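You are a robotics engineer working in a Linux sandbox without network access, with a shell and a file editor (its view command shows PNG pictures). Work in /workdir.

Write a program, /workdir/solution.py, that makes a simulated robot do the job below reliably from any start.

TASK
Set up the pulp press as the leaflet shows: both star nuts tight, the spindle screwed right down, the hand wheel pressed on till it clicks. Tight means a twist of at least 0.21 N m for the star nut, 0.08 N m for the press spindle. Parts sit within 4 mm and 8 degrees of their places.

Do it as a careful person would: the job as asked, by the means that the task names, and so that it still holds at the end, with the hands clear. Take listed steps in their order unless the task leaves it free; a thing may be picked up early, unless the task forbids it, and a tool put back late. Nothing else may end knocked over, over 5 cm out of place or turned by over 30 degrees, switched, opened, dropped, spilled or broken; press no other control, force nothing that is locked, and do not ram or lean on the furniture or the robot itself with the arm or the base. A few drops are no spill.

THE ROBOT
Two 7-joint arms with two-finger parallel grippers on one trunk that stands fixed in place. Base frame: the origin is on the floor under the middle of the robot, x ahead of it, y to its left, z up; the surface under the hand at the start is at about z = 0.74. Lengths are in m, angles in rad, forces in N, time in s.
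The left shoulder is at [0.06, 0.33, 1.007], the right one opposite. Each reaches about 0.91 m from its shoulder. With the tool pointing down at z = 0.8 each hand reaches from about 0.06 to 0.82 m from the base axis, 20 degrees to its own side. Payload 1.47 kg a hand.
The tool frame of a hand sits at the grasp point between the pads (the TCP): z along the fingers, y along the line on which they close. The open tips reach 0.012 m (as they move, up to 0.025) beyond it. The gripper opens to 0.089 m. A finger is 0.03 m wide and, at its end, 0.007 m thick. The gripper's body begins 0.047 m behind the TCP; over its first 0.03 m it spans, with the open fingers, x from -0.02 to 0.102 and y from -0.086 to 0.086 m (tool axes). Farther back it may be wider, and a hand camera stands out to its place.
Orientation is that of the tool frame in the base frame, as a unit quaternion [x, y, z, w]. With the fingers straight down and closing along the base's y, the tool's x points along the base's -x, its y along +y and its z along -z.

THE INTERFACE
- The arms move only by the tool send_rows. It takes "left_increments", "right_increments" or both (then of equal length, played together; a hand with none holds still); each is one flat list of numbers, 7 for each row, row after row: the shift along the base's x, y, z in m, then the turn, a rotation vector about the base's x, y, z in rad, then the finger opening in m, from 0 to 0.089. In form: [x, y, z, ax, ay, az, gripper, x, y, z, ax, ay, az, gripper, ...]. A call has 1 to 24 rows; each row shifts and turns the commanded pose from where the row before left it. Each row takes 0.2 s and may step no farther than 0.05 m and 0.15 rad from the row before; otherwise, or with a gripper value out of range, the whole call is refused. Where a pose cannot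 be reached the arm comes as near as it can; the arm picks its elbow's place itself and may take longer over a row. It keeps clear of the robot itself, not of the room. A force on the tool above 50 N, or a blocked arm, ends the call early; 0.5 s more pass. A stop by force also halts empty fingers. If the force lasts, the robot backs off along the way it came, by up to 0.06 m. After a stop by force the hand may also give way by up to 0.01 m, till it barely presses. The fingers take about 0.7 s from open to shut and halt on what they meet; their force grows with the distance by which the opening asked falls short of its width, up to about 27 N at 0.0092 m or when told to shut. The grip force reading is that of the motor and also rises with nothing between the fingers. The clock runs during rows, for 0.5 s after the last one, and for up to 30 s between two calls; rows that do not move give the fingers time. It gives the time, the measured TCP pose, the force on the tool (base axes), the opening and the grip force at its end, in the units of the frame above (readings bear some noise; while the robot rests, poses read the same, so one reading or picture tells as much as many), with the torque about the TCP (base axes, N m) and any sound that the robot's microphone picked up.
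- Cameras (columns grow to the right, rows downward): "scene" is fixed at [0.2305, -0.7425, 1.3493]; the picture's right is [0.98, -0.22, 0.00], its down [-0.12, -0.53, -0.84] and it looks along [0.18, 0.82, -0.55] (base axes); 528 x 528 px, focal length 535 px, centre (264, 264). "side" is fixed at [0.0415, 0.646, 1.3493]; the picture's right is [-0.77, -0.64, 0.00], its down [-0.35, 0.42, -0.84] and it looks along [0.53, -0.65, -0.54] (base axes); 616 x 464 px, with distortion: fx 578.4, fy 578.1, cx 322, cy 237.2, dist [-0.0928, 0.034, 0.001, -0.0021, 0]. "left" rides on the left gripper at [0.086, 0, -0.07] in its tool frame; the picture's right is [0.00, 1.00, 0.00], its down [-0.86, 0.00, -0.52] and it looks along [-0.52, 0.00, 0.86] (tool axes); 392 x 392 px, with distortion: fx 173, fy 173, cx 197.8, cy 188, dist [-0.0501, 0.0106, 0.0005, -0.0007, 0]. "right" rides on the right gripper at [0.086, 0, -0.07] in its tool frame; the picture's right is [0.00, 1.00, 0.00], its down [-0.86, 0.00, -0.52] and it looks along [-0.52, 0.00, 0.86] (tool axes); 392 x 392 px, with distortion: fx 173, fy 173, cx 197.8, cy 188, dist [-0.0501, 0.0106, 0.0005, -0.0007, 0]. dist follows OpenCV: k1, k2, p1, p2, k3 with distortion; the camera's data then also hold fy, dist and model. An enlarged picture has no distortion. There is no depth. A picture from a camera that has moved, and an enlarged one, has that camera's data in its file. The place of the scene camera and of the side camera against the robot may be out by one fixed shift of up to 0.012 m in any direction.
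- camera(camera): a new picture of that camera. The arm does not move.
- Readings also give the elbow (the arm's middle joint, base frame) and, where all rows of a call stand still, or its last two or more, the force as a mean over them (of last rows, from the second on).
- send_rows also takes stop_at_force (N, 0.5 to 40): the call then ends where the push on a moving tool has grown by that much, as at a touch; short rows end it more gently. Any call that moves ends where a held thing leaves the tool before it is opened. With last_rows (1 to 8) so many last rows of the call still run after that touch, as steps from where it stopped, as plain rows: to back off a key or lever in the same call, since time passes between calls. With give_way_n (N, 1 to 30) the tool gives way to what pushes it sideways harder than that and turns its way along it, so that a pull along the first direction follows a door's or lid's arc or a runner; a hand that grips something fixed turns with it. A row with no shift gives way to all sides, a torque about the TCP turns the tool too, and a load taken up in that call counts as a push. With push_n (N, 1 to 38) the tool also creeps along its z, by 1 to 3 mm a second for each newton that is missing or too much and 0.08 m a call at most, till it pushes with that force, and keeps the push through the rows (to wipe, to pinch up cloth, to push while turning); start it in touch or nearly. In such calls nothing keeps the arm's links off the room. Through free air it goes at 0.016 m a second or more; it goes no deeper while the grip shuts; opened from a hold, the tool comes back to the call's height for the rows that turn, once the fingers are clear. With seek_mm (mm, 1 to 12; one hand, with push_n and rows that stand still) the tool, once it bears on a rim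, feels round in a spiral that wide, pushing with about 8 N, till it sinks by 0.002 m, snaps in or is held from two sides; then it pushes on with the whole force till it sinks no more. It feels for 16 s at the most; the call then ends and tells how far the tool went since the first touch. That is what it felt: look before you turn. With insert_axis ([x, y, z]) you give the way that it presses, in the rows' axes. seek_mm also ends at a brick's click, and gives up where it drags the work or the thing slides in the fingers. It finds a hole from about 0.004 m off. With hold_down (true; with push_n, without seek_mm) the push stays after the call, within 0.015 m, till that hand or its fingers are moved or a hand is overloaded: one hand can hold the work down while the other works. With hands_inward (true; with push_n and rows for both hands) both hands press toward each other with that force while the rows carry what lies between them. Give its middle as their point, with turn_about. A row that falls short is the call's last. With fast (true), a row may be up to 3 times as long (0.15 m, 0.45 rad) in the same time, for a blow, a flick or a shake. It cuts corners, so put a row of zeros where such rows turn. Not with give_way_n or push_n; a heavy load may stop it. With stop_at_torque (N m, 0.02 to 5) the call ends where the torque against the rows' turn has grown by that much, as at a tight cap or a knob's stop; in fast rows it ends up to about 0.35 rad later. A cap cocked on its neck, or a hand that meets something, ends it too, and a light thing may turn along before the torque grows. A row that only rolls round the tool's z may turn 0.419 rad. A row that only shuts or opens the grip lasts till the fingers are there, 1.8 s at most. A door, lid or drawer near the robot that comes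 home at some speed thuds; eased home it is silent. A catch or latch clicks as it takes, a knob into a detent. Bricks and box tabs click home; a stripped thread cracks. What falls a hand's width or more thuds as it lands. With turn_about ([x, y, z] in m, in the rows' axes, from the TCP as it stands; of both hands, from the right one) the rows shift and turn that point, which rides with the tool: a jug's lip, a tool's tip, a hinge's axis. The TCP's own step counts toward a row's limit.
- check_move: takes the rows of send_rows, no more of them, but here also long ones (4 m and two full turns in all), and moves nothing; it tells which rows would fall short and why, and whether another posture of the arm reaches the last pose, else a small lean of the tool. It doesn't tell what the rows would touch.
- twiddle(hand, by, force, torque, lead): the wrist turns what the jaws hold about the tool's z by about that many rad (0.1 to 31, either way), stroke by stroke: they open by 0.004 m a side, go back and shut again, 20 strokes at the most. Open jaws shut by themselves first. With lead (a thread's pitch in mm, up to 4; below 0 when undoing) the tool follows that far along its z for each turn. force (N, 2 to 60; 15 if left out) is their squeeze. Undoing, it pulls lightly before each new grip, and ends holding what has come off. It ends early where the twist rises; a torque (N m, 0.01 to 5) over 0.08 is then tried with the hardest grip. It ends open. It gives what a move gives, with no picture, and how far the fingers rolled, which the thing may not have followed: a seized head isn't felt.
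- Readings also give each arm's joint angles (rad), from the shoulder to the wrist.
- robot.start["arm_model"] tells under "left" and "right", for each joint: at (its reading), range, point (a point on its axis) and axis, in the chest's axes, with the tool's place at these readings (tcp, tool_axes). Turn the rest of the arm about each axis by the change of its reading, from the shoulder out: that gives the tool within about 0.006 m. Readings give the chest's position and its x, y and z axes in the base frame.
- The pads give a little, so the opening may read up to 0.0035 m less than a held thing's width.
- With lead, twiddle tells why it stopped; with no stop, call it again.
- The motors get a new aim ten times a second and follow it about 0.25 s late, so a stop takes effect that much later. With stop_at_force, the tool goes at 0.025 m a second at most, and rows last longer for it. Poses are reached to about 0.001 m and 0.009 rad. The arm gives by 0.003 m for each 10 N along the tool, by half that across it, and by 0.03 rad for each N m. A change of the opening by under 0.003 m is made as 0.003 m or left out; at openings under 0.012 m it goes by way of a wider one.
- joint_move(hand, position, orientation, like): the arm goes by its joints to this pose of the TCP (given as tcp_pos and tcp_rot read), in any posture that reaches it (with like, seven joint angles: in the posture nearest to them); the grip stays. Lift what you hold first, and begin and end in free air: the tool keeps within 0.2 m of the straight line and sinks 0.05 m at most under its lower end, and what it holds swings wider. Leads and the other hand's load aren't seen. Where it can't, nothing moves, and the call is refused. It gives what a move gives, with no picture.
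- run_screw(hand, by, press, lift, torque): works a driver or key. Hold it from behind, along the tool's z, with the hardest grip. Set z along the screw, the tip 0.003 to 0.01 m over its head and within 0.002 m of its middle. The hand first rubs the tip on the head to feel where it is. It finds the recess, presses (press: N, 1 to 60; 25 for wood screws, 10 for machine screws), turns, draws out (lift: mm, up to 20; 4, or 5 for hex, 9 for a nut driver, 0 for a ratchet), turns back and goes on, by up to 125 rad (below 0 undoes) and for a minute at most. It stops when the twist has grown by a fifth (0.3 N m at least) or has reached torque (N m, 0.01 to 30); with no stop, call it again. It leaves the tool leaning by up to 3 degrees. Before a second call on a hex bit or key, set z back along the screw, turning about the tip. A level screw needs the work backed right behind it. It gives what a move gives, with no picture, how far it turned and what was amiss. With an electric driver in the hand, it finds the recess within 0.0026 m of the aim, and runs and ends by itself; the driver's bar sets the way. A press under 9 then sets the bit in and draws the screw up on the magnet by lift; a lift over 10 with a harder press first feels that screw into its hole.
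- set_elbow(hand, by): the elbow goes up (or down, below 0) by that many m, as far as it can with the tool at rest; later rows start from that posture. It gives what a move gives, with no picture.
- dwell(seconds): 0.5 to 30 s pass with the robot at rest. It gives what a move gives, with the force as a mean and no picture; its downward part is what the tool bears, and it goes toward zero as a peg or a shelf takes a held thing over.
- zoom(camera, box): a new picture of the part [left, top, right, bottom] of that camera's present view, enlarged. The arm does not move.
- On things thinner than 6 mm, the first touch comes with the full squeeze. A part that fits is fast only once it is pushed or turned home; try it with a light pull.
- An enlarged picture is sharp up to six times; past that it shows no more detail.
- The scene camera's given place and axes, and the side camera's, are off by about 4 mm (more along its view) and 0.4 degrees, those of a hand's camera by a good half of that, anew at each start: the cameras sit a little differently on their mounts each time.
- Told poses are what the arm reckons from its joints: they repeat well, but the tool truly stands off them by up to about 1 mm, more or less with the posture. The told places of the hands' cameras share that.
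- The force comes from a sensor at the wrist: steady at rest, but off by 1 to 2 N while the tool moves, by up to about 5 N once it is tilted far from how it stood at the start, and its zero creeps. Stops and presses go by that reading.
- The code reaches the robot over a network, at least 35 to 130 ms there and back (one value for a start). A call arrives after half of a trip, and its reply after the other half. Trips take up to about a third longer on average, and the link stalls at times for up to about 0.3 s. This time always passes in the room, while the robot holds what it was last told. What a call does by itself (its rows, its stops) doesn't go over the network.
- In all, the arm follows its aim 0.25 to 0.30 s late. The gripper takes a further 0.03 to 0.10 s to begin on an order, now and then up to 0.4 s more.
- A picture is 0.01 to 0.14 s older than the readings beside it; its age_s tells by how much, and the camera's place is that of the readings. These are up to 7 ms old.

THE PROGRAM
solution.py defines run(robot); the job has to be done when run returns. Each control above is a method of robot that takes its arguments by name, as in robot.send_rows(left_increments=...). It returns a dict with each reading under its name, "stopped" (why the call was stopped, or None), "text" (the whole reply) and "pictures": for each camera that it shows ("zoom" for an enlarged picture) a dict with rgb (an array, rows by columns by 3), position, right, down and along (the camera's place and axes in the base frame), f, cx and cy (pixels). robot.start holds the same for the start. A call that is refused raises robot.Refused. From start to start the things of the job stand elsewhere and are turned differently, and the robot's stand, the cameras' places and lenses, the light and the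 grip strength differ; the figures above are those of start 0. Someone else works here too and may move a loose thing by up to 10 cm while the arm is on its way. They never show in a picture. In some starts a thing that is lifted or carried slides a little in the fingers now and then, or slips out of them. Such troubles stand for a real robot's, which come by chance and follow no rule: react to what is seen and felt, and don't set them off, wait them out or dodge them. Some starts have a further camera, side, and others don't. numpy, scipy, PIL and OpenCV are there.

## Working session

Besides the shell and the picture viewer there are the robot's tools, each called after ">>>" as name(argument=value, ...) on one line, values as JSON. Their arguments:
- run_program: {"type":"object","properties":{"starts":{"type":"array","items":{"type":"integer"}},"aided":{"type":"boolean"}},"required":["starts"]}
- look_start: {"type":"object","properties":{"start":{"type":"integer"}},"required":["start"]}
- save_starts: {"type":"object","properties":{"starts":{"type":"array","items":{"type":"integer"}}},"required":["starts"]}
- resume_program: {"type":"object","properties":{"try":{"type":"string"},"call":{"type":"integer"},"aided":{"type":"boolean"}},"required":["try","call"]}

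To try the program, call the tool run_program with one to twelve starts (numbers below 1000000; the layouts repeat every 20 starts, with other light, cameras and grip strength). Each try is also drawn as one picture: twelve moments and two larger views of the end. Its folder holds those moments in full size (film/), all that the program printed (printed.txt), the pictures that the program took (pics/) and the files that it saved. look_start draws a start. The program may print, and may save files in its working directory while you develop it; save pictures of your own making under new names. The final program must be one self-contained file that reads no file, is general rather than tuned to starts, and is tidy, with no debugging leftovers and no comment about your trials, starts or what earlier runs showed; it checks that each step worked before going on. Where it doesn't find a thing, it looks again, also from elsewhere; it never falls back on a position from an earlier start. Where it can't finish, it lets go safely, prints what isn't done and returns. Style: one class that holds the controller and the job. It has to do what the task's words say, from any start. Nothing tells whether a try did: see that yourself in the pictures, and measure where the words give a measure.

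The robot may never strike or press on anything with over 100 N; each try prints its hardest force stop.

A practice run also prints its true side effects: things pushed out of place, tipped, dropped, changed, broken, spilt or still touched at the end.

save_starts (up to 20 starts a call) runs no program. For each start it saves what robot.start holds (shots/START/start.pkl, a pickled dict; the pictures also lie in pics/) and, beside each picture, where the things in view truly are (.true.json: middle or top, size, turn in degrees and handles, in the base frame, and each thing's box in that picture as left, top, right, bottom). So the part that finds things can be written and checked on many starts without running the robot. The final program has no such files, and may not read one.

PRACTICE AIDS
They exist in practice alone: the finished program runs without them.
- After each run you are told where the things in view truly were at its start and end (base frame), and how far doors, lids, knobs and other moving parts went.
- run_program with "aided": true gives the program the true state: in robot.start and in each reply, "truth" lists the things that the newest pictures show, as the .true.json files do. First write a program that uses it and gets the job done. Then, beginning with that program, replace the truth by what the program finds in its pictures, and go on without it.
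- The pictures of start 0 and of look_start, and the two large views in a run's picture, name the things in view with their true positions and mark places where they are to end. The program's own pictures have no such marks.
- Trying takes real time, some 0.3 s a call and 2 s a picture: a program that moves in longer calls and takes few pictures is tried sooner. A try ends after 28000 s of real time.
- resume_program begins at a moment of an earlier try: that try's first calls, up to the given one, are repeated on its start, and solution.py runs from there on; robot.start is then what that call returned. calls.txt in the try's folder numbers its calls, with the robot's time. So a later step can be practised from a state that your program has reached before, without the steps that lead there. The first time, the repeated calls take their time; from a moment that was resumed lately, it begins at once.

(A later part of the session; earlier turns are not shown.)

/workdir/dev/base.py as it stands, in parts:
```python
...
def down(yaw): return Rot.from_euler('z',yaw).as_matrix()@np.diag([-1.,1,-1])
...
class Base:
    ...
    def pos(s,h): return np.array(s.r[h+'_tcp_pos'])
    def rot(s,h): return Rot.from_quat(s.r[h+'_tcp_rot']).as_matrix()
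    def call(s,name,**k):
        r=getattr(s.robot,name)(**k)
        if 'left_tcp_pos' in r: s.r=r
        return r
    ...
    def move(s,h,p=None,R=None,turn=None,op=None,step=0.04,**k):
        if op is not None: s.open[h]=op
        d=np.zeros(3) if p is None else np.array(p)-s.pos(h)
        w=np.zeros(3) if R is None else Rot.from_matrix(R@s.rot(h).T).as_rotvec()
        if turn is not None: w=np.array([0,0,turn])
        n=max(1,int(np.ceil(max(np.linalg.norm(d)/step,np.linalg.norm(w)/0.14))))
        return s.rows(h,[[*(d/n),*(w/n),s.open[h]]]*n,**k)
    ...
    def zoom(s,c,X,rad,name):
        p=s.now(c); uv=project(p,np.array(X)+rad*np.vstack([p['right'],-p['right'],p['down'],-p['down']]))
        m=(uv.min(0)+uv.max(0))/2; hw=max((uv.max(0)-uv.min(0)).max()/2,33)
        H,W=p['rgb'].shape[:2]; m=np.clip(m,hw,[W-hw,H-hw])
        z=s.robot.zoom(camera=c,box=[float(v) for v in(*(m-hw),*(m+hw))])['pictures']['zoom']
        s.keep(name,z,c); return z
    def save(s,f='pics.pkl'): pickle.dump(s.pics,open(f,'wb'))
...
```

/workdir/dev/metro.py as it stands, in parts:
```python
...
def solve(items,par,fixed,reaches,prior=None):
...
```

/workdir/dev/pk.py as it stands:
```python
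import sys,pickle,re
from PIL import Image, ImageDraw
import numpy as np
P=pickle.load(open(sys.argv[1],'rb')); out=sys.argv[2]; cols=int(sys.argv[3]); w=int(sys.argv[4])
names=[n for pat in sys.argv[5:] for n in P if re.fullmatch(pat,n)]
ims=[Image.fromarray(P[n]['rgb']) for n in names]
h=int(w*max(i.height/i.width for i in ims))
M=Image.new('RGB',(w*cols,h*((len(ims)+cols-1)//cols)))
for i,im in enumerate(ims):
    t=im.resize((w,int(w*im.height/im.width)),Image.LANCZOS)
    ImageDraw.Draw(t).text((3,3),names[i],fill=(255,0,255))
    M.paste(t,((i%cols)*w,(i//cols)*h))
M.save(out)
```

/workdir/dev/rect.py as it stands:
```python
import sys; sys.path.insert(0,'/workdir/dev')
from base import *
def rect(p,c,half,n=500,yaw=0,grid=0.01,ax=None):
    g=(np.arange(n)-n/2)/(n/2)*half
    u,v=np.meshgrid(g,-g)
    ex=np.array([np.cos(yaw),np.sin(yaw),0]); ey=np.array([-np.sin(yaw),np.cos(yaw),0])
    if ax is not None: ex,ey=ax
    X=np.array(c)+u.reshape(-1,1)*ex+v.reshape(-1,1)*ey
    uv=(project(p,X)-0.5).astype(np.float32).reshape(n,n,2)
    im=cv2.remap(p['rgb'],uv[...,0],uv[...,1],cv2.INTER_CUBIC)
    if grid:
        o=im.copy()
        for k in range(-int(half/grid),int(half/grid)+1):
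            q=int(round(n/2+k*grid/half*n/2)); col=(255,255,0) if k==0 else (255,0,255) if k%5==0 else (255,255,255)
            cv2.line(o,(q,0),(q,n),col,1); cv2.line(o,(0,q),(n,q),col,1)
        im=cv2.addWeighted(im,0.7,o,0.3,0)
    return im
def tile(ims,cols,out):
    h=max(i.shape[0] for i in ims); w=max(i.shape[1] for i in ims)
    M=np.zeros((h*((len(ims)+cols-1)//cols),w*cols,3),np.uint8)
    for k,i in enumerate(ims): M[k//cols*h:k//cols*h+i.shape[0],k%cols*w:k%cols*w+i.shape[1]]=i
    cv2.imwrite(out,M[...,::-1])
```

```bash
cd /workdir; cat runs/004*/printed.txt | cut -c1-330; tail -1 runs/004*/calls.txt; python3 dev/pk.py runs/004_start0/pics.pkl dev/a.png 6 300 '.*_z' '.*_above' end side
```

```text
cup down t 8.4 left [0.387, 0.2497, 0.78] [0.0, 1.0, 0.0, 0.0] F [0.2, 0.0, 0.2] T [-0.01, 0.02, 0.0] w 0.0701 g 0.1 
cup grip t 10.1 left [0.3867, 0.2499, 0.78] [0.0, 1.0, 0.0, 0.0] F [0.2, 0.1, 0.1] T [-0.02, 0.01, 0.01] w 0.0471 g 27.4 
cup lift t 11.8 left [0.3878, 0.2484, 0.8404] [-0.001, 1.0, 0.0, 0.0] F [0.1, -0.2, -0.2] T [0.03, 0.02, 0.0] w 0.0471 g 27.0 
cup above t 17.4 left [0.4275, 0.0204, 0.8043] [0.004, 1.0, 0.0, 0.0] F [-0.1, -0.2, -0.5] T [0.02, -0.02, 0.01] w 0.0471 g 25.9 
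STOP stopped in row 9 (left hand): the force on the tool changed by as much as was asked; the commanded pose now lies on the row's line, as far along as the tool got
cup put want 0.7840 t 19.9 left [0.4269, 0.0197, 0.7847] [0.004, 1.0, 0.0, 0.0] F [-0.2, 0.4, 0.5] T [0.0, 0.01, 0.01] w 0.0471 g 27.4 stopped in row 9 (left hand): the force on the tool changed by as much as was asked; the commanded pose now lies on the row's line, as far along as the tool got
     ["stopped in row 9 (left hand): the force on the tool changed by as much as was asked; the commanded pose now lies on the row's line, as far along as the tool got"]
cup open t 21.1 left [0.4269, 0.0197, 0.7847] [0.004, 1.0, 0.0, 0.0] F [0.0, -0.2, 0.3] T [0.03, 0.0, 0.02] w 0.0698 g 0.0 
pan down t 32.0 left [0.7092, 0.2024, 0.7714] [-0.667, 0.745, 0.0, 0.0] F [0.2, -0.2, 0.3] T [0.03, 0.03, 0.03] w 0.0295 g 0.1 
pan grip t 33.3 left [0.7093, 0.2019, 0.7718] [-0.667, 0.745, -0.001, 0.001] F [0.3, -0.1, 0.1] T [-0.05, 0.0, 0.02] w 0.0047 g 25.7 
pan lift t 34.9 left [0.7104, 0.202, 0.8316] [-0.667, 0.745, -0.001, 0.001] F [0.0, -0.3, -0.9] T [0.05, -0.05, 0.01] w 0.0047 g 25.9 
pan above t 41.0 left [0.5628, 0.0201, 0.8411] [-0.707, 0.707, 0.0, 0.001] F [0.0, -0.1, -1.0] T [0.02, -0.05, 0.0] w 0.0047 g 25.8 
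STOP stopped in row 9 (left hand): the force on the tool changed by as much as was asked; the commanded pose now lies on the row's line, as far along as the tool got
pan put want 0.8200 t 43.7 left [0.5633, 0.02, 0.8217] [-0.707, 0.707, 0.0, 0.002] F [-0.2, -0.2, 0.7] T [0.05, -0.01, 0.02] w 0.0047 g 25.7 stopped in row 9 (left hand): the force on the tool changed by as much as was asked; the commanded pose now lies on the row's line, as far along as the tool got
     ["stopped in row 9 (left hand): the force on the tool changed by as much as was asked; the commanded pose now lies on the row's line, as far along as the tool got"]
pan open t 44.7 left [0.5647, 0.0206, 0.822] [-0.707, 0.707, 0.0, 0.002] F [0.1, -0.1, 0.0] T [0.01, 0.03, 0.0] w 0.0248 g 0.1 
basket down t 54.4 left [0.5011, 0.2421, 0.7894] [-0.383, 0.924, 0.0, -0.002] F [0.4, -0.1, 0.3] T [0.03, 0.06, 0.02] w 0.0887 g 0.1 
basket grip t 56.0 left [0.501, 0.2422, 0.7895] [-0.383, 0.924, 0.0, -0.002] F [0.0, -0.2, 0.3] T [0.05, 0.01, 0.01] w 0.0797 g 26.6 
basket lift t 57.6 left [0.5009, 0.241, 0.85] [-0.383, 0.924, 0.0, -0.002] F [-0.1, -0.2, -2.3] T [0.03, 0.0, 0.01] w 0.0797 g 27.0 
basket above t 65.0 left [0.5132, 0.0201, 0.8718] [-0.383, 0.924, -0.002, 0.001] F [0.2, -0.1, -2.4] T [0.01, 0.02, 0.0] w 0.0797 g 27.0 
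STOP stopped in row 12 (left hand): the force on the tool changed by as much as was asked; the commanded pose now lies on the row's line, as far along as the tool got
basket put want 0.8420 t 68.2 left [0.5131, 0.0202, 0.8437] [-0.383, 0.924, -0.001, 0.0] F [0.1, -0.2, -1.9] T [0.02, 0.01, 0.01] w 0.0797 g 26.6 stopped in row 12 (left hand): the force on the tool changed by as much as was asked; the commanded pose now lies on the row's line, as far along as the tool got
     ["stopped in row 12 (left hand): the force on the tool changed by as much as was asked; the commanded pose now lies on the row's line, as far along as the tool got"]
basket open t 69.2 left [0.5131, 0.0201, 0.8439] [-0.383, 0.924, -0.002, 0.001] F [0.3, 0.1, 0.4] T [-0.01, 0.06, 0.0] w 0.0887 g 0.1 
plate down t 77.0 left [0.3601, 0.1645, 0.7761] [0.003, 1.0, 0.001, 0.0] F [0.2, 0.1, 0.3] T [-0.01, 0.03, 0.01] w 0.045 g 0.1 
plate grip t 78.3 left [0.3601, 0.1646, 0.7762] [0.003, 1.0, 0.001, 0.0] F [0.2, 0.2, 0.2] T [-0.03, 0.04, 0.02] w 0.0 g 21.4 
plate lift t 79.7 left [0.361, 0.1642, 0.8359] [0.003, 1.0, 0.001, 0.001] F [0.1, 0.1, 0.2] T [-0.02, 0.02, 0.01] w 0.0 g 21.3 
plate above t 86.2 left [0.513, 0.0197, 0.898] [-0.001, 1.0, -0.001, -0.002] F [0.2, -0.2, 0.2] T [0.02, 0.04, 0.0] w 0.0 g 21.1 
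plate put want 0.8680 t 89.6 left [0.5133, 0.0194, 0.8612] [-0.001, 1.0, -0.001, -0.002] F [0.1, -0.1, 0.5] T [0.02, 0.01, 0.01] w 0.0 g 21.7 
plate open t 90.8 left [0.5133, 0.0194, 0.8612] [-0.001, 1.0, -0.001, -0.001] F [0.1, -0.3, 0.3] T [0.05, 0.01, 0.02] w 0.0347 g 0.1 
col0 down t 103.9 right [0.5497, -0.1283, 0.8346] [0.001, 1.0, 0.001, -0.002] F [0.1, 0.1, 0.0] T [-0.01, 0.01, 0.0] w 0.04 g 0.0 
col0 grip t 105.1 right [0.5499, -0.1275, 0.835] [0.001, 1.0, 0.001, -0.002] F [-0.3, 0.0, 0.3] T [-0.06, -0.04, 0.0] w 0.0183 g 26.8 
col0 lift t 106.8 right [0.5498, -0.1288, 0.8952] [0.001, 1.0, 0.001, -0.002] F [0.4, -0.4, -0.2] T [0.04, 0.03, 0.0] w 0.0183 g 26.6 
col0 above t 111.6 right [0.5135, -0.0534, 1.0027] [0.001, 1.0, 0.001, -0.002] F [-0.4, 0.2, -0.3] T [-0.02, -0.07, 0.01] w 0.0183 g 26.8 
STOP stopped in row 22 (right hand): the force on the tool changed by as much as was asked; the commanded pose now lies on the row's line, as far along as the tool got
col0 put want 0.8730 t 122.2 right [0.5137, -0.0535, 0.8748] [0.001, 1.0, 0.001, -0.001] F [-0.4, -0.5, 0.4] T [0.02, -0.04, 0.0] w 0.0183 g 27.3 stopped in row 22 (right hand): the force on the tool changed by as much as was asked; the commanded pose now lies on the row's line, as far along as the tool got
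     ["stopped in row 22 (right hand): the force on the tool changed by as much as was asked; the commanded pose now lies on the row's line, as far along as the tool got"]
col0 open t 123.3 right [0.5137, -0.0534, 0.8748] [0.001, 1.0, 0.001, -0.002] F [-0.3, -0.1, 0.0] T [0.02, -0.04, 0.0] w 0.0301 g 0.1 
col1 down t 130.7 right [0.6098, -0.1286, 0.8346] [0.001, 1.0, 0.001, -0.001] F [0.4, 0.1, 0.2] T [-0.02, 0.06, 0.0] w 0.04 g 0.0 
col1 grip t 131.8 right [0.6099, -0.1286, 0.8346] [0.0, 1.0, 0.001, -0.001] F [0.3, 0.1, -0.1] T [-0.05, 0.05, 0.0] w 0.0183 g 27.0 
col1 lift t 133.4 right [0.6106, -0.1285, 0.8953] [0.0, 1.0, 0.001, -0.001] F [0.0, 0.1, -0.5] T [-0.01, -0.01, 0.0] w 0.0183 g 27.2 
col1 above t 138.7 right [0.5306, 0.0513, 1.0191] [-0.001, 1.0, 0.001, 0.003] F [0.2, -0.1, -0.6] T [0.02, 0.01, 0.0] w 0.0183 g 26.8 
     ['right hand out of reach, approached as far as the arm can: row 1 (row 1: joint 1 at its end (1 is at the shoulder); short by 0.023 m and 0.0 rad)']
STOP stopped in row 8 (right hand): the force on the tool changed by as much as was asked; the commanded pose now lies on the row's line, as far along as the tool got
col1 put want 0.8730 t 146.6 right [0.5219, 0.0756, 0.9323] [-0.001, 1.0, 0.004, 0.003] F [0.1, -0.2, 0.6] T [0.06, 0.0, 0.0] w 0.0183 g 27.2 stopped in row 8 (right hand): the force on the tool changed by as much as was asked; the commanded pose now lies on the row's line, as far along as the tool got
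     ["stopped in row 8 (right hand): the force on the tool changed by as much as was asked; the commanded pose now lies on the row's line, as far along as the tool got"]
col1 open t 147.7 right [0.5218, 0.0756, 0.9322] [-0.001, 1.0, 0.004, 0.003] F [-0.1, 0.1, -0.1] T [-0.01, -0.02, 0.0] w 0.0301 g 0.0 
beam down t 156.5 right [0.3478, -0.0649, 0.7678] [0.695, 0.719, 0.002, 0.004] F [-0.1, 0.2, -0.3] T [-0.02, -0.03, 0.0] w 0.0549 g 0.1 
beam grip t 158.3 right [0.3475, -0.0648, 0.768] [0.695, 0.719, 0.002, 0.004] F [-0.3, 0.4, -0.1] T [0.0, 0.0, 0.02] w 0.0279 g 27.6 
beam lift t 159.7 right [0.3474, -0.0643, 0.8267] [0.695, 0.719, 0.002, 0.004] F [0.1, 0.3, -1.9] T [-0.04, 0.02, -0.01] w 0.0279 g 27.3 
beam above t 164.8 right [0.5134, 0.0202, 0.9455] [0.705, 0.71, 0.002, 0.005] F [0.1, 0.0, -2.0] T [0.0, 0.0, 0.0] w 0.0279 g 26.6 
STOP stopped in row 11 (right hand): the force on the tool changed by as much as was asked; the commanded pose now lies on the row's line, as far along as the tool got
beam put want 0.9010 t 167.7 right [0.5132, 0.0204, 0.9189] [0.705, 0.71, 0.002, 0.005] F [0.2, 0.3, -2.3] T [-0.05, 0.02, 0.0] w 0.0279 g 26.7 stopped in row 11 (right hand): the force on the tool changed by as much as was asked; the commanded pose now lies on the row's line, as far along as the tool got
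     ["stopped in row 11 (right hand): the force on the tool changed by as much as was asked; the commanded pose now lies on the row's line, as far along as the tool got"]
beam open t 168.7 right [0.5132, 0.0205, 0.919] [0.704, 0.71, 0.002, 0.005] F [0.0, 0.4, -0.2] T [-0.06, -0.01, 0.0] w 0.045 g 0.0 
118 170.0 s zoom
```

View /workdir/dev/a.png

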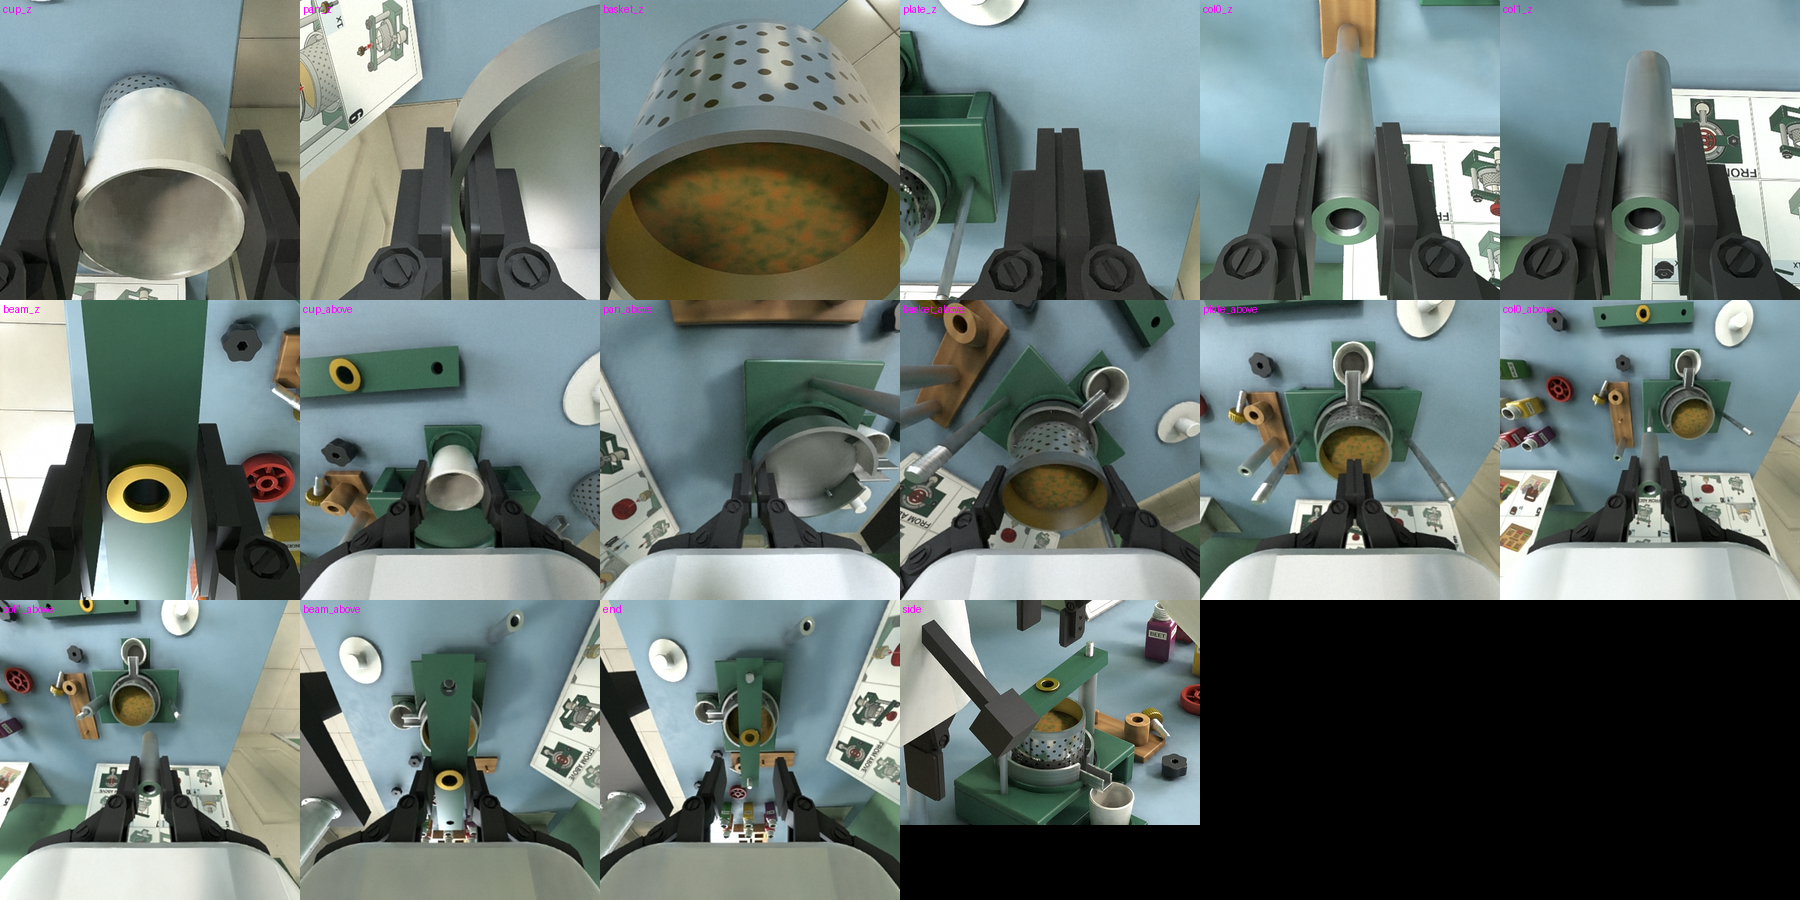

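```bash
cd /workdir
cat >> dev/base.py <<'E'
class Arm:
    def __init__(s,m,chest):
        s.at=np.array(m['at']); s.w=np.array(m['axis']); s.w/=np.linalg.norm(s.w,axis=1,keepdims=True); s.p=np.array(m['point'])+chest
        s.t=np.array(m['tcp'])+chest; s.R=np.array(m['tool_axes']).T; s.lim=np.array(m['range']); s.sg=s.w[0,2]
    def fk(s,q):
        Rs=Rot.from_rotvec(s.w*(q-s.at)[:,None]).as_matrix(); R=np.eye(3); t=np.zeros(3); W=[];P=[]
        for i in range(7):
            W.append(R@s.w[i]); P.append(R@s.p[i]+t); t=t+R@(s.p[i]-Rs[i]@s.p[i]); R=R@Rs[i]
        p=R@s.t+t; W=np.array(W); return p,R@s.R,np.vstack([np.cross(W,p-np.array(P)).T,W.T])
    def ik(s,p,R):
        az=np.arctan2(*(p-s.p[0])[1::-1]); yaw=np.arctan2(-R[1,1]*0+(-R[0,1]),R[1,1])
        q=np.array([s.sg*az,0.1,0,1.9,0,1.2,(s.sg*(az-yaw))%(2*np.pi)-np.pi])
        for _ in range(40):
            a,B,J=s.fk(q); e=np.r_[p-a,Rot.from_matrix(R@B.T).as_rotvec()]; J[:,2]=0
            if np.abs(e).max()<1e-4: return q
            d=J.T@np.linalg.solve(J@J.T+1e-5*np.eye(6),e); q=q+d*min(1,0.4/np.abs(d).max())
E
python3 - <<'E'
import sys; sys.path.insert(0,'/workdir/dev')
from base import *
import json,glob
np.set_printoptions(precision=3,suppress=True,linewidth=200)
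for i in range(20):
    s=pickle.load(open(f'shots/{i}/start.pkl','rb'))
    print(i,s['chest position'],s['left_tcp_pos'],s['left_tcp_rot'],s['right_tcp_pos'],s['right_tcp_rot'],np.array(s['right_joint angles']),s['pictures']['left']['rgb'].shape[:2],s['pictures']['left']['f'],s['pictures']['right']['f'])
s=pickle.load(open(f'shots/0/start.pkl','rb'))
for h in('left','right'):
    A=Arm(s['arm_model'][h],np.array(s['chest position']))
    for p,y in(([.5,0,.9],np.pi),([.5,0,.9],2),([.25,.1,.77],4),([.7,.2*-A.sg,.77],2),([.5,0,1.02],0)): print(h,A.ik(np.array(p),down(y)))
A=Arm(s['arm_model']['left'],np.array(s['chest position']))
print(A.fk(np.array([1.131, 0.314, -0.56, 1.651, 0.18, 1.227, 2.1]))[0],[0.4994, -0.0061, 0.9808])
E
```

```text
0 [0.0003, 0.0001, 1.0071] [0.4345, 0.1591, 1.0148] [0.0, 1.0, 0.0, 0.0] [0.4233, -0.187, 1.022] [0.0, 1.0, 0.001, 0.0] [ 1.417 -0.497 -0.864  2.169 -0.382  1.33  -2.426] (392, 392) 173.0 173.0
1 [0.0, -0.0002, 1.0071] [0.3852, 0.2555, 1.0785] [0.002, 1.0, -0.002, 0.0] [0.3816, -0.0887, 1.1011] [0.0, 1.0, 0.0, 0.0] [ 0.841 -0.257 -0.168  1.92  -0.042  1.475 -2.457] (392, 392) 173.0 173.0
2 [0.0001, -0.0002, 1.0069] [0.4042, 0.226, 1.0993] [0.0, 1.0, 0.0, 0.001] [0.3778, -0.1034, 1.0638] [0.0, 1.0, 0.0, 0.0] [ 0.892 -0.311 -0.23   2.07  -0.072  1.375 -2.456] (392, 392) 173.0 173.0
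3 [-0.0002, -0.0001, 1.0069] [0.4029, 0.2267, 1.0744] [-0.002, 1.0, -0.001, -0.001] [0.4297, -0.1722, 1.0301] [0.0, 1.0, 0.0, 0.0] [ 1.436 -0.435 -0.867  2.115 -0.337  1.332 -2.442] (392, 392) 173.0 173.0
4 [0.0, 0.0, 1.0069] [0.4261, 0.1801, 1.0725] [0.0, 1.0, 0.0, 0.0] [0.4234, -0.1858, 1.0218] [-0.001, 1.0, 0.001, 0.001] [ 1.419 -0.496 -0.862  2.169 -0.382  1.325 -2.426] (392, 392) 173.0 173.0
5 [0.0, -0.0003, 1.0069] [0.4329, 0.1631, 1.0058] [0.0, 1.0, 0.0, 0.0] [0.4049, -0.224, 1.0467] [0.0, 1.0, 0.0, 0.001] [ 1.354 -0.642 -0.794  2.182 -0.445  1.454 -2.416] (392, 392) 173.0 173.0
6 [0.0001, 0.0, 1.007] [0.4166, 0.2018, 1.0169] [-0.001, 1.0, -0.001, 0.001] [0.4216, -0.1915, 1.0603] [0.001, 1.0, 0.0, 0.001] [ 1.426 -0.52  -0.831  2.075 -0.379  1.443 -2.423] (392, 392) 173.0 173.0
7 [0.0001, 0.0001, 1.0071] [0.4225, 0.1895, 1.0452] [0.0, 1.0, 0.0, 0.0] [0.4344, -0.1595, 1.013] [0.0, 1.0, 0.0, 0.0] [ 1.477 -0.389 -0.911  2.131 -0.319  1.271 -2.442] (392, 392) 173.0 173.0
8 [0.0002, -0.0001, 1.0069] [0.4301, 0.171, 1.0577] [0.001, 1.0, 0.002, 0.0] [0.407, -0.221, 1.0526] [0.001, 1.0, -0.001, 0.001] [ 1.36  -0.627 -0.792  2.159 -0.435  1.463 -2.417] (392, 392) 173.0 173.0
9 [0.0001, -0.0001, 1.0071] [0.3624, 0.1485, 1.0899] [0.0, 1.0, 0.0, 0.0] [0.4014, -0.2306, 1.0691] [-0.001, 1.0, 0.0, 0.001] [ 1.335 -0.653 -0.759  2.133 -0.433  1.518 -2.429] (392, 392) 173.0 173.0
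10 [-0.0001, 0.0001, 1.0068] [0.4084, 0.2177, 1.056] [0.0, 1.0, 0.0, 0.0] [0.4332, -0.1615, 1.0372] [0.002, 1.0, 0.001, -0.001] [ 1.433 -0.386 -0.859  2.073 -0.295  1.337 -2.456] (392, 392) 173.0 173.0
11 [0.0001, -0.0002, 1.007] [0.3878, 0.0572, 1.0516] [-0.001, 1.0, -0.001, -0.001] [0.3491, -0.3043, 1.101] [0.0, 1.0, 0.0, 0.0] [ 1.164 -0.881 -0.616  2.176 -0.469  1.726 -2.478] (392, 392) 173.0 173.0
12 [0.0001, 0.0001, 1.0069] [0.3726, 0.1216, 1.1017] [-0.001, 1.0, 0.0, 0.0] [0.4186, -0.1972, 1.0563] [-0.001, 1.0, -0.001, 0.0] [ 1.342 -0.504 -0.782  2.101 -0.353  1.424 -2.461] (392, 392) 173.0 173.0
13 [-0.0, -0.0, 1.0071] [0.4606, 0.0458, 0.9842] [-0.001, 1.0, 0.0, 0.0] [0.399, -0.2333, 1.1074] [-0.001, 1.0, 0.001, 0.0] [ 1.358 -0.646 -0.735  2.019 -0.415  1.625 -2.435] (392, 392) 173.0 173.0
14 [0.0, 0.0, 1.0071] [0.3522, 0.1717, 1.0934] [0.0, 1.0, 0.001, 0.0] [0.4383, -0.1485, 1.037] [-0.001, 1.0, 0.0, 0.0] [ 1.454 -0.335 -0.874  2.046 -0.264  1.325 -2.468] (392, 392) 173.0 173.0
15 [-0.0, 0.0001, 1.007] [0.4071, 0.2198, 1.0396] [0.0, 1.0, 0.0, 0.0] [0.4459, -0.1211, 1.0396] [0.001, 1.0, 0.002, -0.001] [ 0.693 -0.14  -0.187  1.983 -0.023  1.297 -2.625] (392, 392) 173.0 173.0
16 [-0.0001, 0.0001, 1.0072] [0.4485, 0.1179, 1.0498] [-0.001, 1.0, 0.0, 0.001] [0.4244, -0.1853, 1.058] [0.0, 1.0, 0.0, 0.0] [ 1.344 -0.452 -0.782  2.072 -0.318  1.408 -2.473] (392, 392) 173.0 173.0
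17 [0.0002, -0.0001, 1.0071] [0.4003, 0.361, 1.0823] [0.0, 1.0, 0.0, 0.0] [0.381, -0.0903, 1.0981] [-0.002, 1.0, -0.001, 0.0] [ 0.778 -0.26  -0.115  1.934 -0.031  1.468 -2.475] (392, 392) 173.0 173.0
18 [-0.0, 0.0, 1.007] [0.3928, 0.2453, 1.1138] [0.0, 1.0, 0.0, 0.0] [0.3819, -0.0895, 1.088] [0.001, 1.0, 0.0, 0.0] [ 0.806 -0.262 -0.141  1.963 -0.037  1.438 -2.464] (392, 392) 173.0 173.0
19 [0.0001, -0.0, 1.0068] [0.4456, 0.3263, 1.01] [0.001, 1.0, 0.002, 0.0] [0.4593, -0.053, 1.1096] [-0.002, 1.0, -0.001, 0.001] [ 0.466  0.038  0.145  1.588 -0.007  1.515 -2.532] (392, 392) 173.0 173.0
left [0.644 0.328 0.    1.817 0.    0.997 0.644]
left [ 0.644  0.328  0.     1.817 -0.     0.997 -0.498]
left [ 0.881 -0.109  0.     2.86   0.     0.39   1.739]
left [ 0.201  0.857  0.     1.354  0.     0.931 -0.941]
left [ 0.644  0.248  0.     1.578 -0.     1.316 -2.498]
right [0.644 0.328 0.    1.817 0.    0.997 0.644]
right [0.644 0.327 0.    1.817 0.    0.997 1.785]
right [1.155 0.338 0.    2.245 0.    0.558 0.297]
right [0.2   0.857 0.    1.354 0.    0.93  1.342]
right [ 0.644  0.247  0.     1.579  0.     1.315 -2.498]
[ 0.5   -0.007  0.982] [0.4994, -0.0061, 0.9808]
```

```bash
cd /workdir; cat >> dev/base.py <<'E'
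rad=np.radians
class Job(Base):
    def __init__(s,robot):
        super().__init__(robot); r=robot.start
        am=r.get('arm_model') or pickle.load(open('/workdir/shots/0/start.pkl','rb'))['arm_model']
        s.arm={h:Arm(am[h],np.array([0,0,1.007])) for h in('left','right')}
    def say(b,h,t):
        r=b.r; x=[l[:260] for l in r['text'].split('\n') if not l.startswith(('left_','right_','chest','time_s','truth','stopped in row')) and 'allow a turn' not in l]
        print(t,'t',r['time_s'],r[h+'_tcp_pos'],'F',r[h+'_force'],'T',r[h+'_wrist_torque'],'w',r[h+'_gripper_width'],'q',np.round(r[h+'_joint angles'],2).tolist(),'STOP' if r['stopped'] else '',x or '')
    def rows(s,h,rows,**k):
        for i in range(0,len(rows),24):
            r=s.call('send_rows',**{h+'_increments':[float(v) for row in rows[i:i+24] for v in row]},**k)
            if r['stopped']: break
        return r
    def jm(s,h,p,R):
        q=s.arm[h].ik(np.array(p),R)
        s.call('joint_move',hand=h,position=[float(v) for v in p],orientation=Rot.from_matrix(R).as_quat().tolist(),like=q.tolist())
    def to(s,h,p,R,**k):
        q=s.arm[h].ik(np.array(p),R); q0=np.array(s.r[h+'_joint angles']); sg=s.arm[h].sg
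        R0=s.rot(h); y0=np.arctan2(-R0[0,1],R0[1,1]); y1=np.arctan2(-R[0,1],R[1,1])
        est=sg*((q[0]+q[2])-(q0[0]+q0[2])-(q[6]-q0[6])); d=(y1-y0-est+np.pi)%(2*np.pi)-np.pi+est
        if abs(d)>0.5: s.move(h,p,turn=d,**k)
        return s.move(h,p,R,**k)
    def truth(s,name,near):
        T=[t for t in s.r['truth'] if t['name']==name]
        return min(T,key=lambda t:np.hypot(t['centre'][0]-near[0],t['centre'][1]-near[1]))
    def pick(b,h,xy,z,yaw,op,name,up=0.96,tr=None):
        b.jm(h,[*xy,up],down(yaw)); b.say(h,name+' jm')
        if tr:
            b.call('camera',camera=h); b.r['truth']=b.robot.camera(camera=h)['truth']; xy=b.truth(tr,xy)['centre'][:2]; print(xy)
        b.to(h,[*xy,z+0.04],down(yaw),op=op); b.to(h,[*xy,z+0.04],down(yaw)); b.move(h,[*xy,z],step=0.01)
        b.move(h,op=0.0); b.say(h,name+' grip'); b.move(h,[*xy,z+0.06],step=0.015); b.move(h,[*xy,up])
    def put(b,h,xy,z,yaw,op,name,up=0.96,above=0.02):
        b.to(h,[*xy,up],down(yaw)); b.to(h,[*xy,z+above],down(yaw));b.to(h,[*xy,z+above],down(yaw))
        b.move(h,[*xy,z-0.006],stop_at_force=7,step=0.003); b.say(h,name+' put want %.4f'%z)
        if op: b.move(h,op=op); b.move(h,[*xy,up])
E
cat dev/base.py > solution.py; cat >> solution.py <<'E'
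def run(robot):
    b=Job(robot); pick,put=b.pick,b.put
    S=np.array([0.513,0.020]); sy=rad(-89.7); ex=np.array([np.cos(sy),np.sin(sy)]); ey=np.array([-ex[1],ex[0]])
    b.jm('right',[0.35,-0.40,1.05],down(rad(-90)))
    h='left'
    pick(h,[0.387,0.249],0.78,rad(20),0.07,'cup',tr='catch cup'); put(h,S-0.0856*ey,0.785,0,0.07,'cup')
    py=rad(-96); c=np.array([0.6599,0.2073]); back=np.array([-np.sin(py),np.cos(py)])
    pick(h,c+0.0505*back,0.772,rad(84),0.03,'pan',up=0.98); put(h,S+0.0505*ey,0.822,rad(90.3),0.025,'pan',up=0.98)
    pick(h,[0.501,0.2415],0.79,rad(45),0.089,'basket',up=1.0,tr='pulp basket'); put(h,S,0.844,rad(45),0.089,'basket',up=1.0,above=0.03)
    pick(h,[0.361,0.164],0.776,rad(0),0.045,'plate',tr='pressing plate'); put(h,S,0.870,rad(0),0.035,'plate',above=0.03)
    b.jm('left',[0.35,0.38,1.05],down(rad(90)))
    h='right'
    for k,(c,sg) in enumerate([([0.5505,-0.128],1),([0.6105,-0.128],-1)]):
        pick(h,c,0.835,0,0.04,f'col{k}',up=1.02); put(h,S+sg*0.073*ex,0.875,0,0.03,f'col{k}',up=1.02,above=0.13)
    pick(h,[0.347,-0.0648],0.767,rad(-88),0.055,'beam',up=0.97); put(h,S,0.903,rad(-89.7),0.045,'beam',up=0.97,above=0.045)
    pick(h,[0.425,-0.11],0.767,rad(-88),0.05,'nut',tr='star nut'); put(h,S+0.073*ex,0.925,rad(-90),0,'nut',above=0.02)
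    b.zoom('side',[*S,0.88],0.1,'side0'); b.zoom(h,b.pos(h)-[0,0,0.02],0.03,'nut')
    for k in range(4):
        b.call('twiddle',hand=h,by=20,force=15,torque=0.3,lead=1.25); b.say(h,'tw'); print(b.r['text'][-500:] if 0 else '')
        b.zoom('side',[*(S+0.073*ex),0.9],0.03,f'side{k+1}')
        if 'twist' in b.r['text']: break
    b.save()
E
```

```text
(no output)
```

>>> run_program(starts=[0], aided=true)

```text
start 0: the program ran to its end; ended at 334 s after 122 calls; force stops 0; side effects: none; picture: runs/005_start0/film.png
truly, at the start (base frame, m): press stand middle [0.484, 0.02, 0.824], turned -90.0 degrees; catch cup middle [0.387, 0.249, 0.76], turned -96.0 degrees; spouted pan middle [0.645, 0.209, 0.752], turned -96.0 degrees; pulp basket middle [0.501, 0.242, 0.77], turned -85.0 degrees; pressing plate middle [0.361, 0.164, 0.755], turned -86.0 degrees; press column middle [0.61, -0.128, 0.793], turned -90.0 degrees; press column middle [0.55, -0.128, 0.793], turned -90.0 degrees; press beam middle [0.347, -0.065, 0.749], turned 92.0 degrees; star nut middle [0.425, -0.11, 0.749], turned 92.0 degrees; star nut middle [0.353, -0.228, 0.749], turned -113.0 degrees; press spindle middle [0.486, -0.166, 0.755], turned -119.0 degrees; hand wheel middle [0.475, -0.265, 0.748], turned 28.0 degrees; kale shot bottle middle [0.43, -0.345, 0.78], turned -95.0 degrees; peg board middle [0.55, -0.128, 0.76], turned -90.0 degrees; ginger shot bottle middle [0.51, -0.345, 0.78], turned -85.0 degrees; beet shot bottle middle [0.59, -0.345, 0.78], turned -75.0 degrees
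truly, at the end (base frame, m): press stand middle [0.484, 0.02, 0.824], turned -90.0 degrees; catch cup middle [0.427, 0.02, 0.765], turned -116.0 degrees; spouted pan middle [0.499, 0.02, 0.802], turned -89.0 degrees; pulp basket middle [0.513, 0.019, 0.824], turned -85.0 degrees; pressing plate middle [0.514, 0.019, 0.849], turned -86.0 degrees; press column middle [0.513, 0.093, 0.833], turned -90.0 degrees; press column middle [0.513, -0.053, 0.833], turned -90.0 degrees; press beam middle [0.513, 0.02, 0.885], turned 90.0 degrees; star nut middle [0.513, -0.053, 0.901], turned 72.0 degrees; star nut middle [0.353, -0.228, 0.749], turned -113.0 degrees; press spindle middle [0.485, -0.166, 0.755], turned -118.0 degrees; hand wheel middle [0.475, -0.265, 0.748], turned 28.0 degrees; peg board middle [0.549, -0.128, 0.76], turned -90.0 degrees; ginger shot bottle middle [0.51, -0.345, 0.78], turned -85.0 degrees; beet shot bottle middle [0.59, -0.345, 0.78], turned -75.0 degrees; kale shot bottle middle [0.43, -0.345, 0.78], turned -95.0 degrees
.64]  
plate put want 0.8700 t 84.4 [0.5131, 0.0194, 0.8695] F [-0.4, 0.0, 1.0] T [0.02, -0.03, 0.01] w 0.022 q [0.54, 0.37, 0.06, 1.85, -0.03, 0.93, -2.52] STOP 
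col0 jm t 91.2 [0.5506, -0.1288, 1.0203] F [0.0, -0.2, 0.5] T [0.03, 0.0, 0.0] w 0.0887 q [0.4, 0.18, -0.01, 1.67, 0.01, 1.29, -2.76]  
col0 grip t 97.2 [0.5506, -0.1287, 0.8352] F [-0.1, -0.2, 0.4] T [0.0, -0.03, 0.0] w 0.0183 q [0.38, 0.36, 0.02, 1.97, -0.02, 0.81, -2.74]  
col0 put want 0.8750 t 114.0 [0.5137, -0.0529, 0.8754] F [-0.4, -0.1, 0.1] T [-0.03, -0.01, 0.0] w 0.0183 q [0.49, 0.3, 0.06, 1.93, -0.02, 0.91, -2.58] STOP 
col1 jm t 118.4 [0.61, -0.1277, 1.0204] F [0.1, 0.1, -0.2] T [0.0, 0.01, 0.0] w 0.0301 q [0.33, 0.39, 0.03, 1.38, -0.01, 1.37, -2.78]  
col1 grip t 125.1 [0.6109, -0.1284, 0.8352] F [0.6, -0.5, 1.7] T [0.01, -0.07, 0.0] w 0.0183 q [0.34, 0.53, 0.02, 1.71, -0.02, 0.9, -2.78]  
col1 put want 0.8750 t 142.6 [0.5138, 0.093, 0.8752] F [3.9, 0.7, 0.2] T [-0.01, 0.02, 0.01] w 0.0183 q [0.64, 0.6, 0.15, 1.48, -0.09, 1.07, -2.34] STOP 
beam jm t 147.7 [0.347, -0.0649, 0.9696] F [-0.2, 0.2, 0.0] T [-0.02, -0.03, 0.0] w 0.0301 q [0.71, -0.26, 0.03, 2.31, 0.01, 1.1, -0.87]  
beam grip t 153.8 [0.3468, -0.0645, 0.7674] F [-0.3, 0.7, 0.3] T [0.08, 0.03, 0.05] w 0.0279 q [0.69, 0.15, 0.05, 2.54, -0.02, 0.45, -0.85]  
beam put want 0.9030 t 164.2 [0.5134, 0.0199, 0.9035] F [-0.1, 0.2, -2.1] T [-0.02, -0.02, -0.01] w 0.0279 q [0.65, 0.4, 0.0, 1.71, 0.0, 1.04, -0.92] STOP 
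nut jm t 168.2 [0.4248, -0.11, 0.96] F [0.2, -0.1, -0.6] T [0.01, 0.02, 0.0] w 0.045 q [0.56, -0.13, -0.02, 2.21, -0.0, 1.07, -1.06]  
[0.425, -0.11]
nut grip t 173.8 [0.4244, -0.1105, 0.7669] F [-0.3, 0.2, 0.0] T [-0.02, -0.03, 0.0] w 0.0307 q [0.55, 0.24, -0.0, 2.42, -0.01, 0.48, -1.05]  
nut put want 0.9250 t 182.2 [0.5134, -0.0535, 0.9262] F [0.4, -0.1, 0.2] T [-0.02, -0.04, -0.01] w 0.0307 q [0.52, 0.24, 0.02, 1.86, -0.0, 1.04, -1.02] STOP 
tw t 246.1 [0.5136, -0.0535, 0.9237] F [0.2, 0.1, -0.3] T [0.0, 0.02, 0.0] w 0.0459 q [0.64, 0.24, -0.1, 1.88, 0.04, 1.02, 2.79]  ['fingers rolled: 19.548', 'strokes: 7']

tw t 308.9 [0.5132, -0.0537, 0.9207] F [0.2, 0.1, -0.2] T [0.0, 0.03, 0.0] w 0.0471 q [0.59, 0.24, -0.04, 1.88, 0.01, 1.01, 2.82]  ['fingers rolled: 15.708', 'strokes: 6']

tw t 333.4 [0.5127, -0.0527, 0.9198] F [0.1, 0.0, -0.1] T [0.0, 0.01, 0.0] w 0.0468 q [0.46, 0.24, 0.1, 1.88, -0.04, 1.01, 1.42] STOP ['fingers rolled: 2.217', 'strokes: 3', 'stopped: the twist at the wrist rose to the torque asked for']
```

```bash
cd /workdir; head -22 runs/005*/printed.txt | cut -c1-230; tail -8 runs/005*/calls.txt; python3 dev/pk.py runs/005_start0/pics.pkl dev/a.png 3 400 '.*'
```

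```text
cup jm t 4.0 [0.3871, 0.2491, 0.9596] F [0.3, -0.3, 0.1] T [0.04, 0.04, 0.01] w 0.0887 q [0.26, -0.45, -0.01, 2.49, -0.01, 1.09, -2.54]  
[0.387, 0.249]
cup grip t 9.9 [0.3866, 0.2493, 0.7798] F [0.1, 0.0, 0.1] T [0.01, 0.01, 0.0] w 0.0477 q [0.27, -0.04, -0.03, 2.73, -0.0, 0.45, -2.55]  
cup put want 0.7850 t 19.7 [0.4273, 0.0198, 0.7847] F [-0.3, 0.4, 1.0] T [0.06, -0.01, 0.03] w 0.0477 q [0.5, 0.34, 0.2, 2.2, -0.11, 0.62, -2.37] STOP 
pan jm t 24.6 [0.7099, 0.203, 0.9799] F [0.2, -0.3, -0.1] T [0.05, 0.03, 0.0] w 0.0701 q [0.2, 0.74, -0.01, 0.94, 0.01, 1.46, -1.49]  
pan grip t 31.3 [0.7095, 0.2022, 0.7713] F [0.4, -0.4, 0.4] T [0.08, 0.0, 0.01] w 0.0047 q [0.19, 0.89, 0.01, 1.29, -0.0, 0.96, -1.48]  
pan put want 0.8220 t 42.0 [0.5633, 0.0206, 0.8218] F [-0.5, 0.0, 0.5] T [0.0, -0.01, 0.02] w 0.0047 q [0.5, 0.57, 0.06, 1.69, -0.05, 0.88, -0.98] STOP 
basket jm t 47.4 [0.5009, 0.2422, 0.9999] F [0.3, 0.1, -0.1] T [-0.02, 0.04, 0.01] w 0.0248 q [0.19, -0.09, 0.01, 2.04, 0.0, 1.19, -2.16]  
[0.501, 0.242]
basket grip t 53.4 [0.5008, 0.242, 0.7897] F [-0.1, 0.2, 0.5] T [0.06, 0.07, 0.02] w 0.0797 q [0.18, 0.24, 0.02, 2.32, 0.0, 0.58, -2.16]  
basket put want 0.8440 t 64.3 [0.5129, 0.0196, 0.8439] F [0.1, -0.1, -1.6] T [0.03, 0.0, 0.02] w 0.0797 q [0.43, 0.41, 0.19, 1.88, -0.1, 0.86, -1.69] STOP 
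plate jm t 68.7 [0.3603, 0.1641, 0.9604] F [0.6, -0.3, 0.2] T [0.04, 0.1, 0.01] w 0.0887 q [0.51, -0.42, -0.0, 2.47, 0.0, 1.09, -2.64]  
[0.361, 0.164]
plate grip t 74.1 [0.3604, 0.1644, 0.7754] F [-0.1, -0.1, 0.2] T [0.0, -0.02, 0.02] w 0.022 q [0.51, 0.0, -0.01, 2.7, 0.0, 0.44, -2.64]  
plate put want 0.8700 t 84.4 [0.5131, 0.0194, 0.8695] F [-0.4, 0.0, 1.0] T [0.02, -0.03, 0.01] w 0.022 q [0.54, 0.37, 0.06, 1.85, -0.03, 0.93, -2.52] STOP 
col0 jm t 91.2 [0.5506, -0.1288, 1.0203] F [0.0, -0.2, 0.5] T [0.03, 0.0, 0.0] w 0.0887 q [0.4, 0.18, -0.01, 1.67, 0.01, 1.29, -2.76]  
col0 grip t 97.2 [0.5506, -0.1287, 0.8352] F [-0.1, -0.2, 0.4] T [0.0, -0.03, 0.0] w 0.0183 q [0.38, 0.36, 0.02, 1.97, -0.02, 0.81, -2.74]  
col0 put want 0.8750 t 114.0 [0.5137, -0.0529, 0.8754] F [-0.4, -0.1, 0.1] T [-0.03, -0.01, 0.0] w 0.0183 q [0.49, 0.3, 0.06, 1.93, -0.02, 0.91, -2.58] STOP 
col1 jm t 118.4 [0.61, -0.1277, 1.0204] F [0.1, 0.1, -0.2] T [0.0, 0.01, 0.0] w 0.0301 q [0.33, 0.39, 0.03, 1.38, -0.01, 1.37, -2.78]  
col1 grip t 125.1 [0.6109, -0.1284, 0.8352] F [0.6, -0.5, 1.7] T [0.01, -0.07, 0.0] w 0.0183 q [0.34, 0.53, 0.02, 1.71, -0.02, 0.9, -2.78]  
col1 put want 0.8750 t 142.6 [0.5138, 0.093, 0.8752] F [3.9, 0.7, 0.2] T [-0.01, 0.02, 0.01] w 0.0183 q [0.64, 0.6, 0.15, 1.48, -0.09, 1.07, -2.34] STOP 
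beam jm t 147.7 [0.347, -0.0649, 0.9696] F [-0.2, 0.2, 0.0] T [-0.02, -0.03, 0.0] w 0.0301 q [0.71, -0.26, 0.03, 2.31, 0.01, 1.1, -0.87]  
115 182.3 s zoom
116 182.5 s zoom
117 246.1 s twiddle
118 246.2 s zoom
119 308.9 s twiddle
120 309.1 s zoom
121 333.4 s twiddle
122 333.6 s zoom
```

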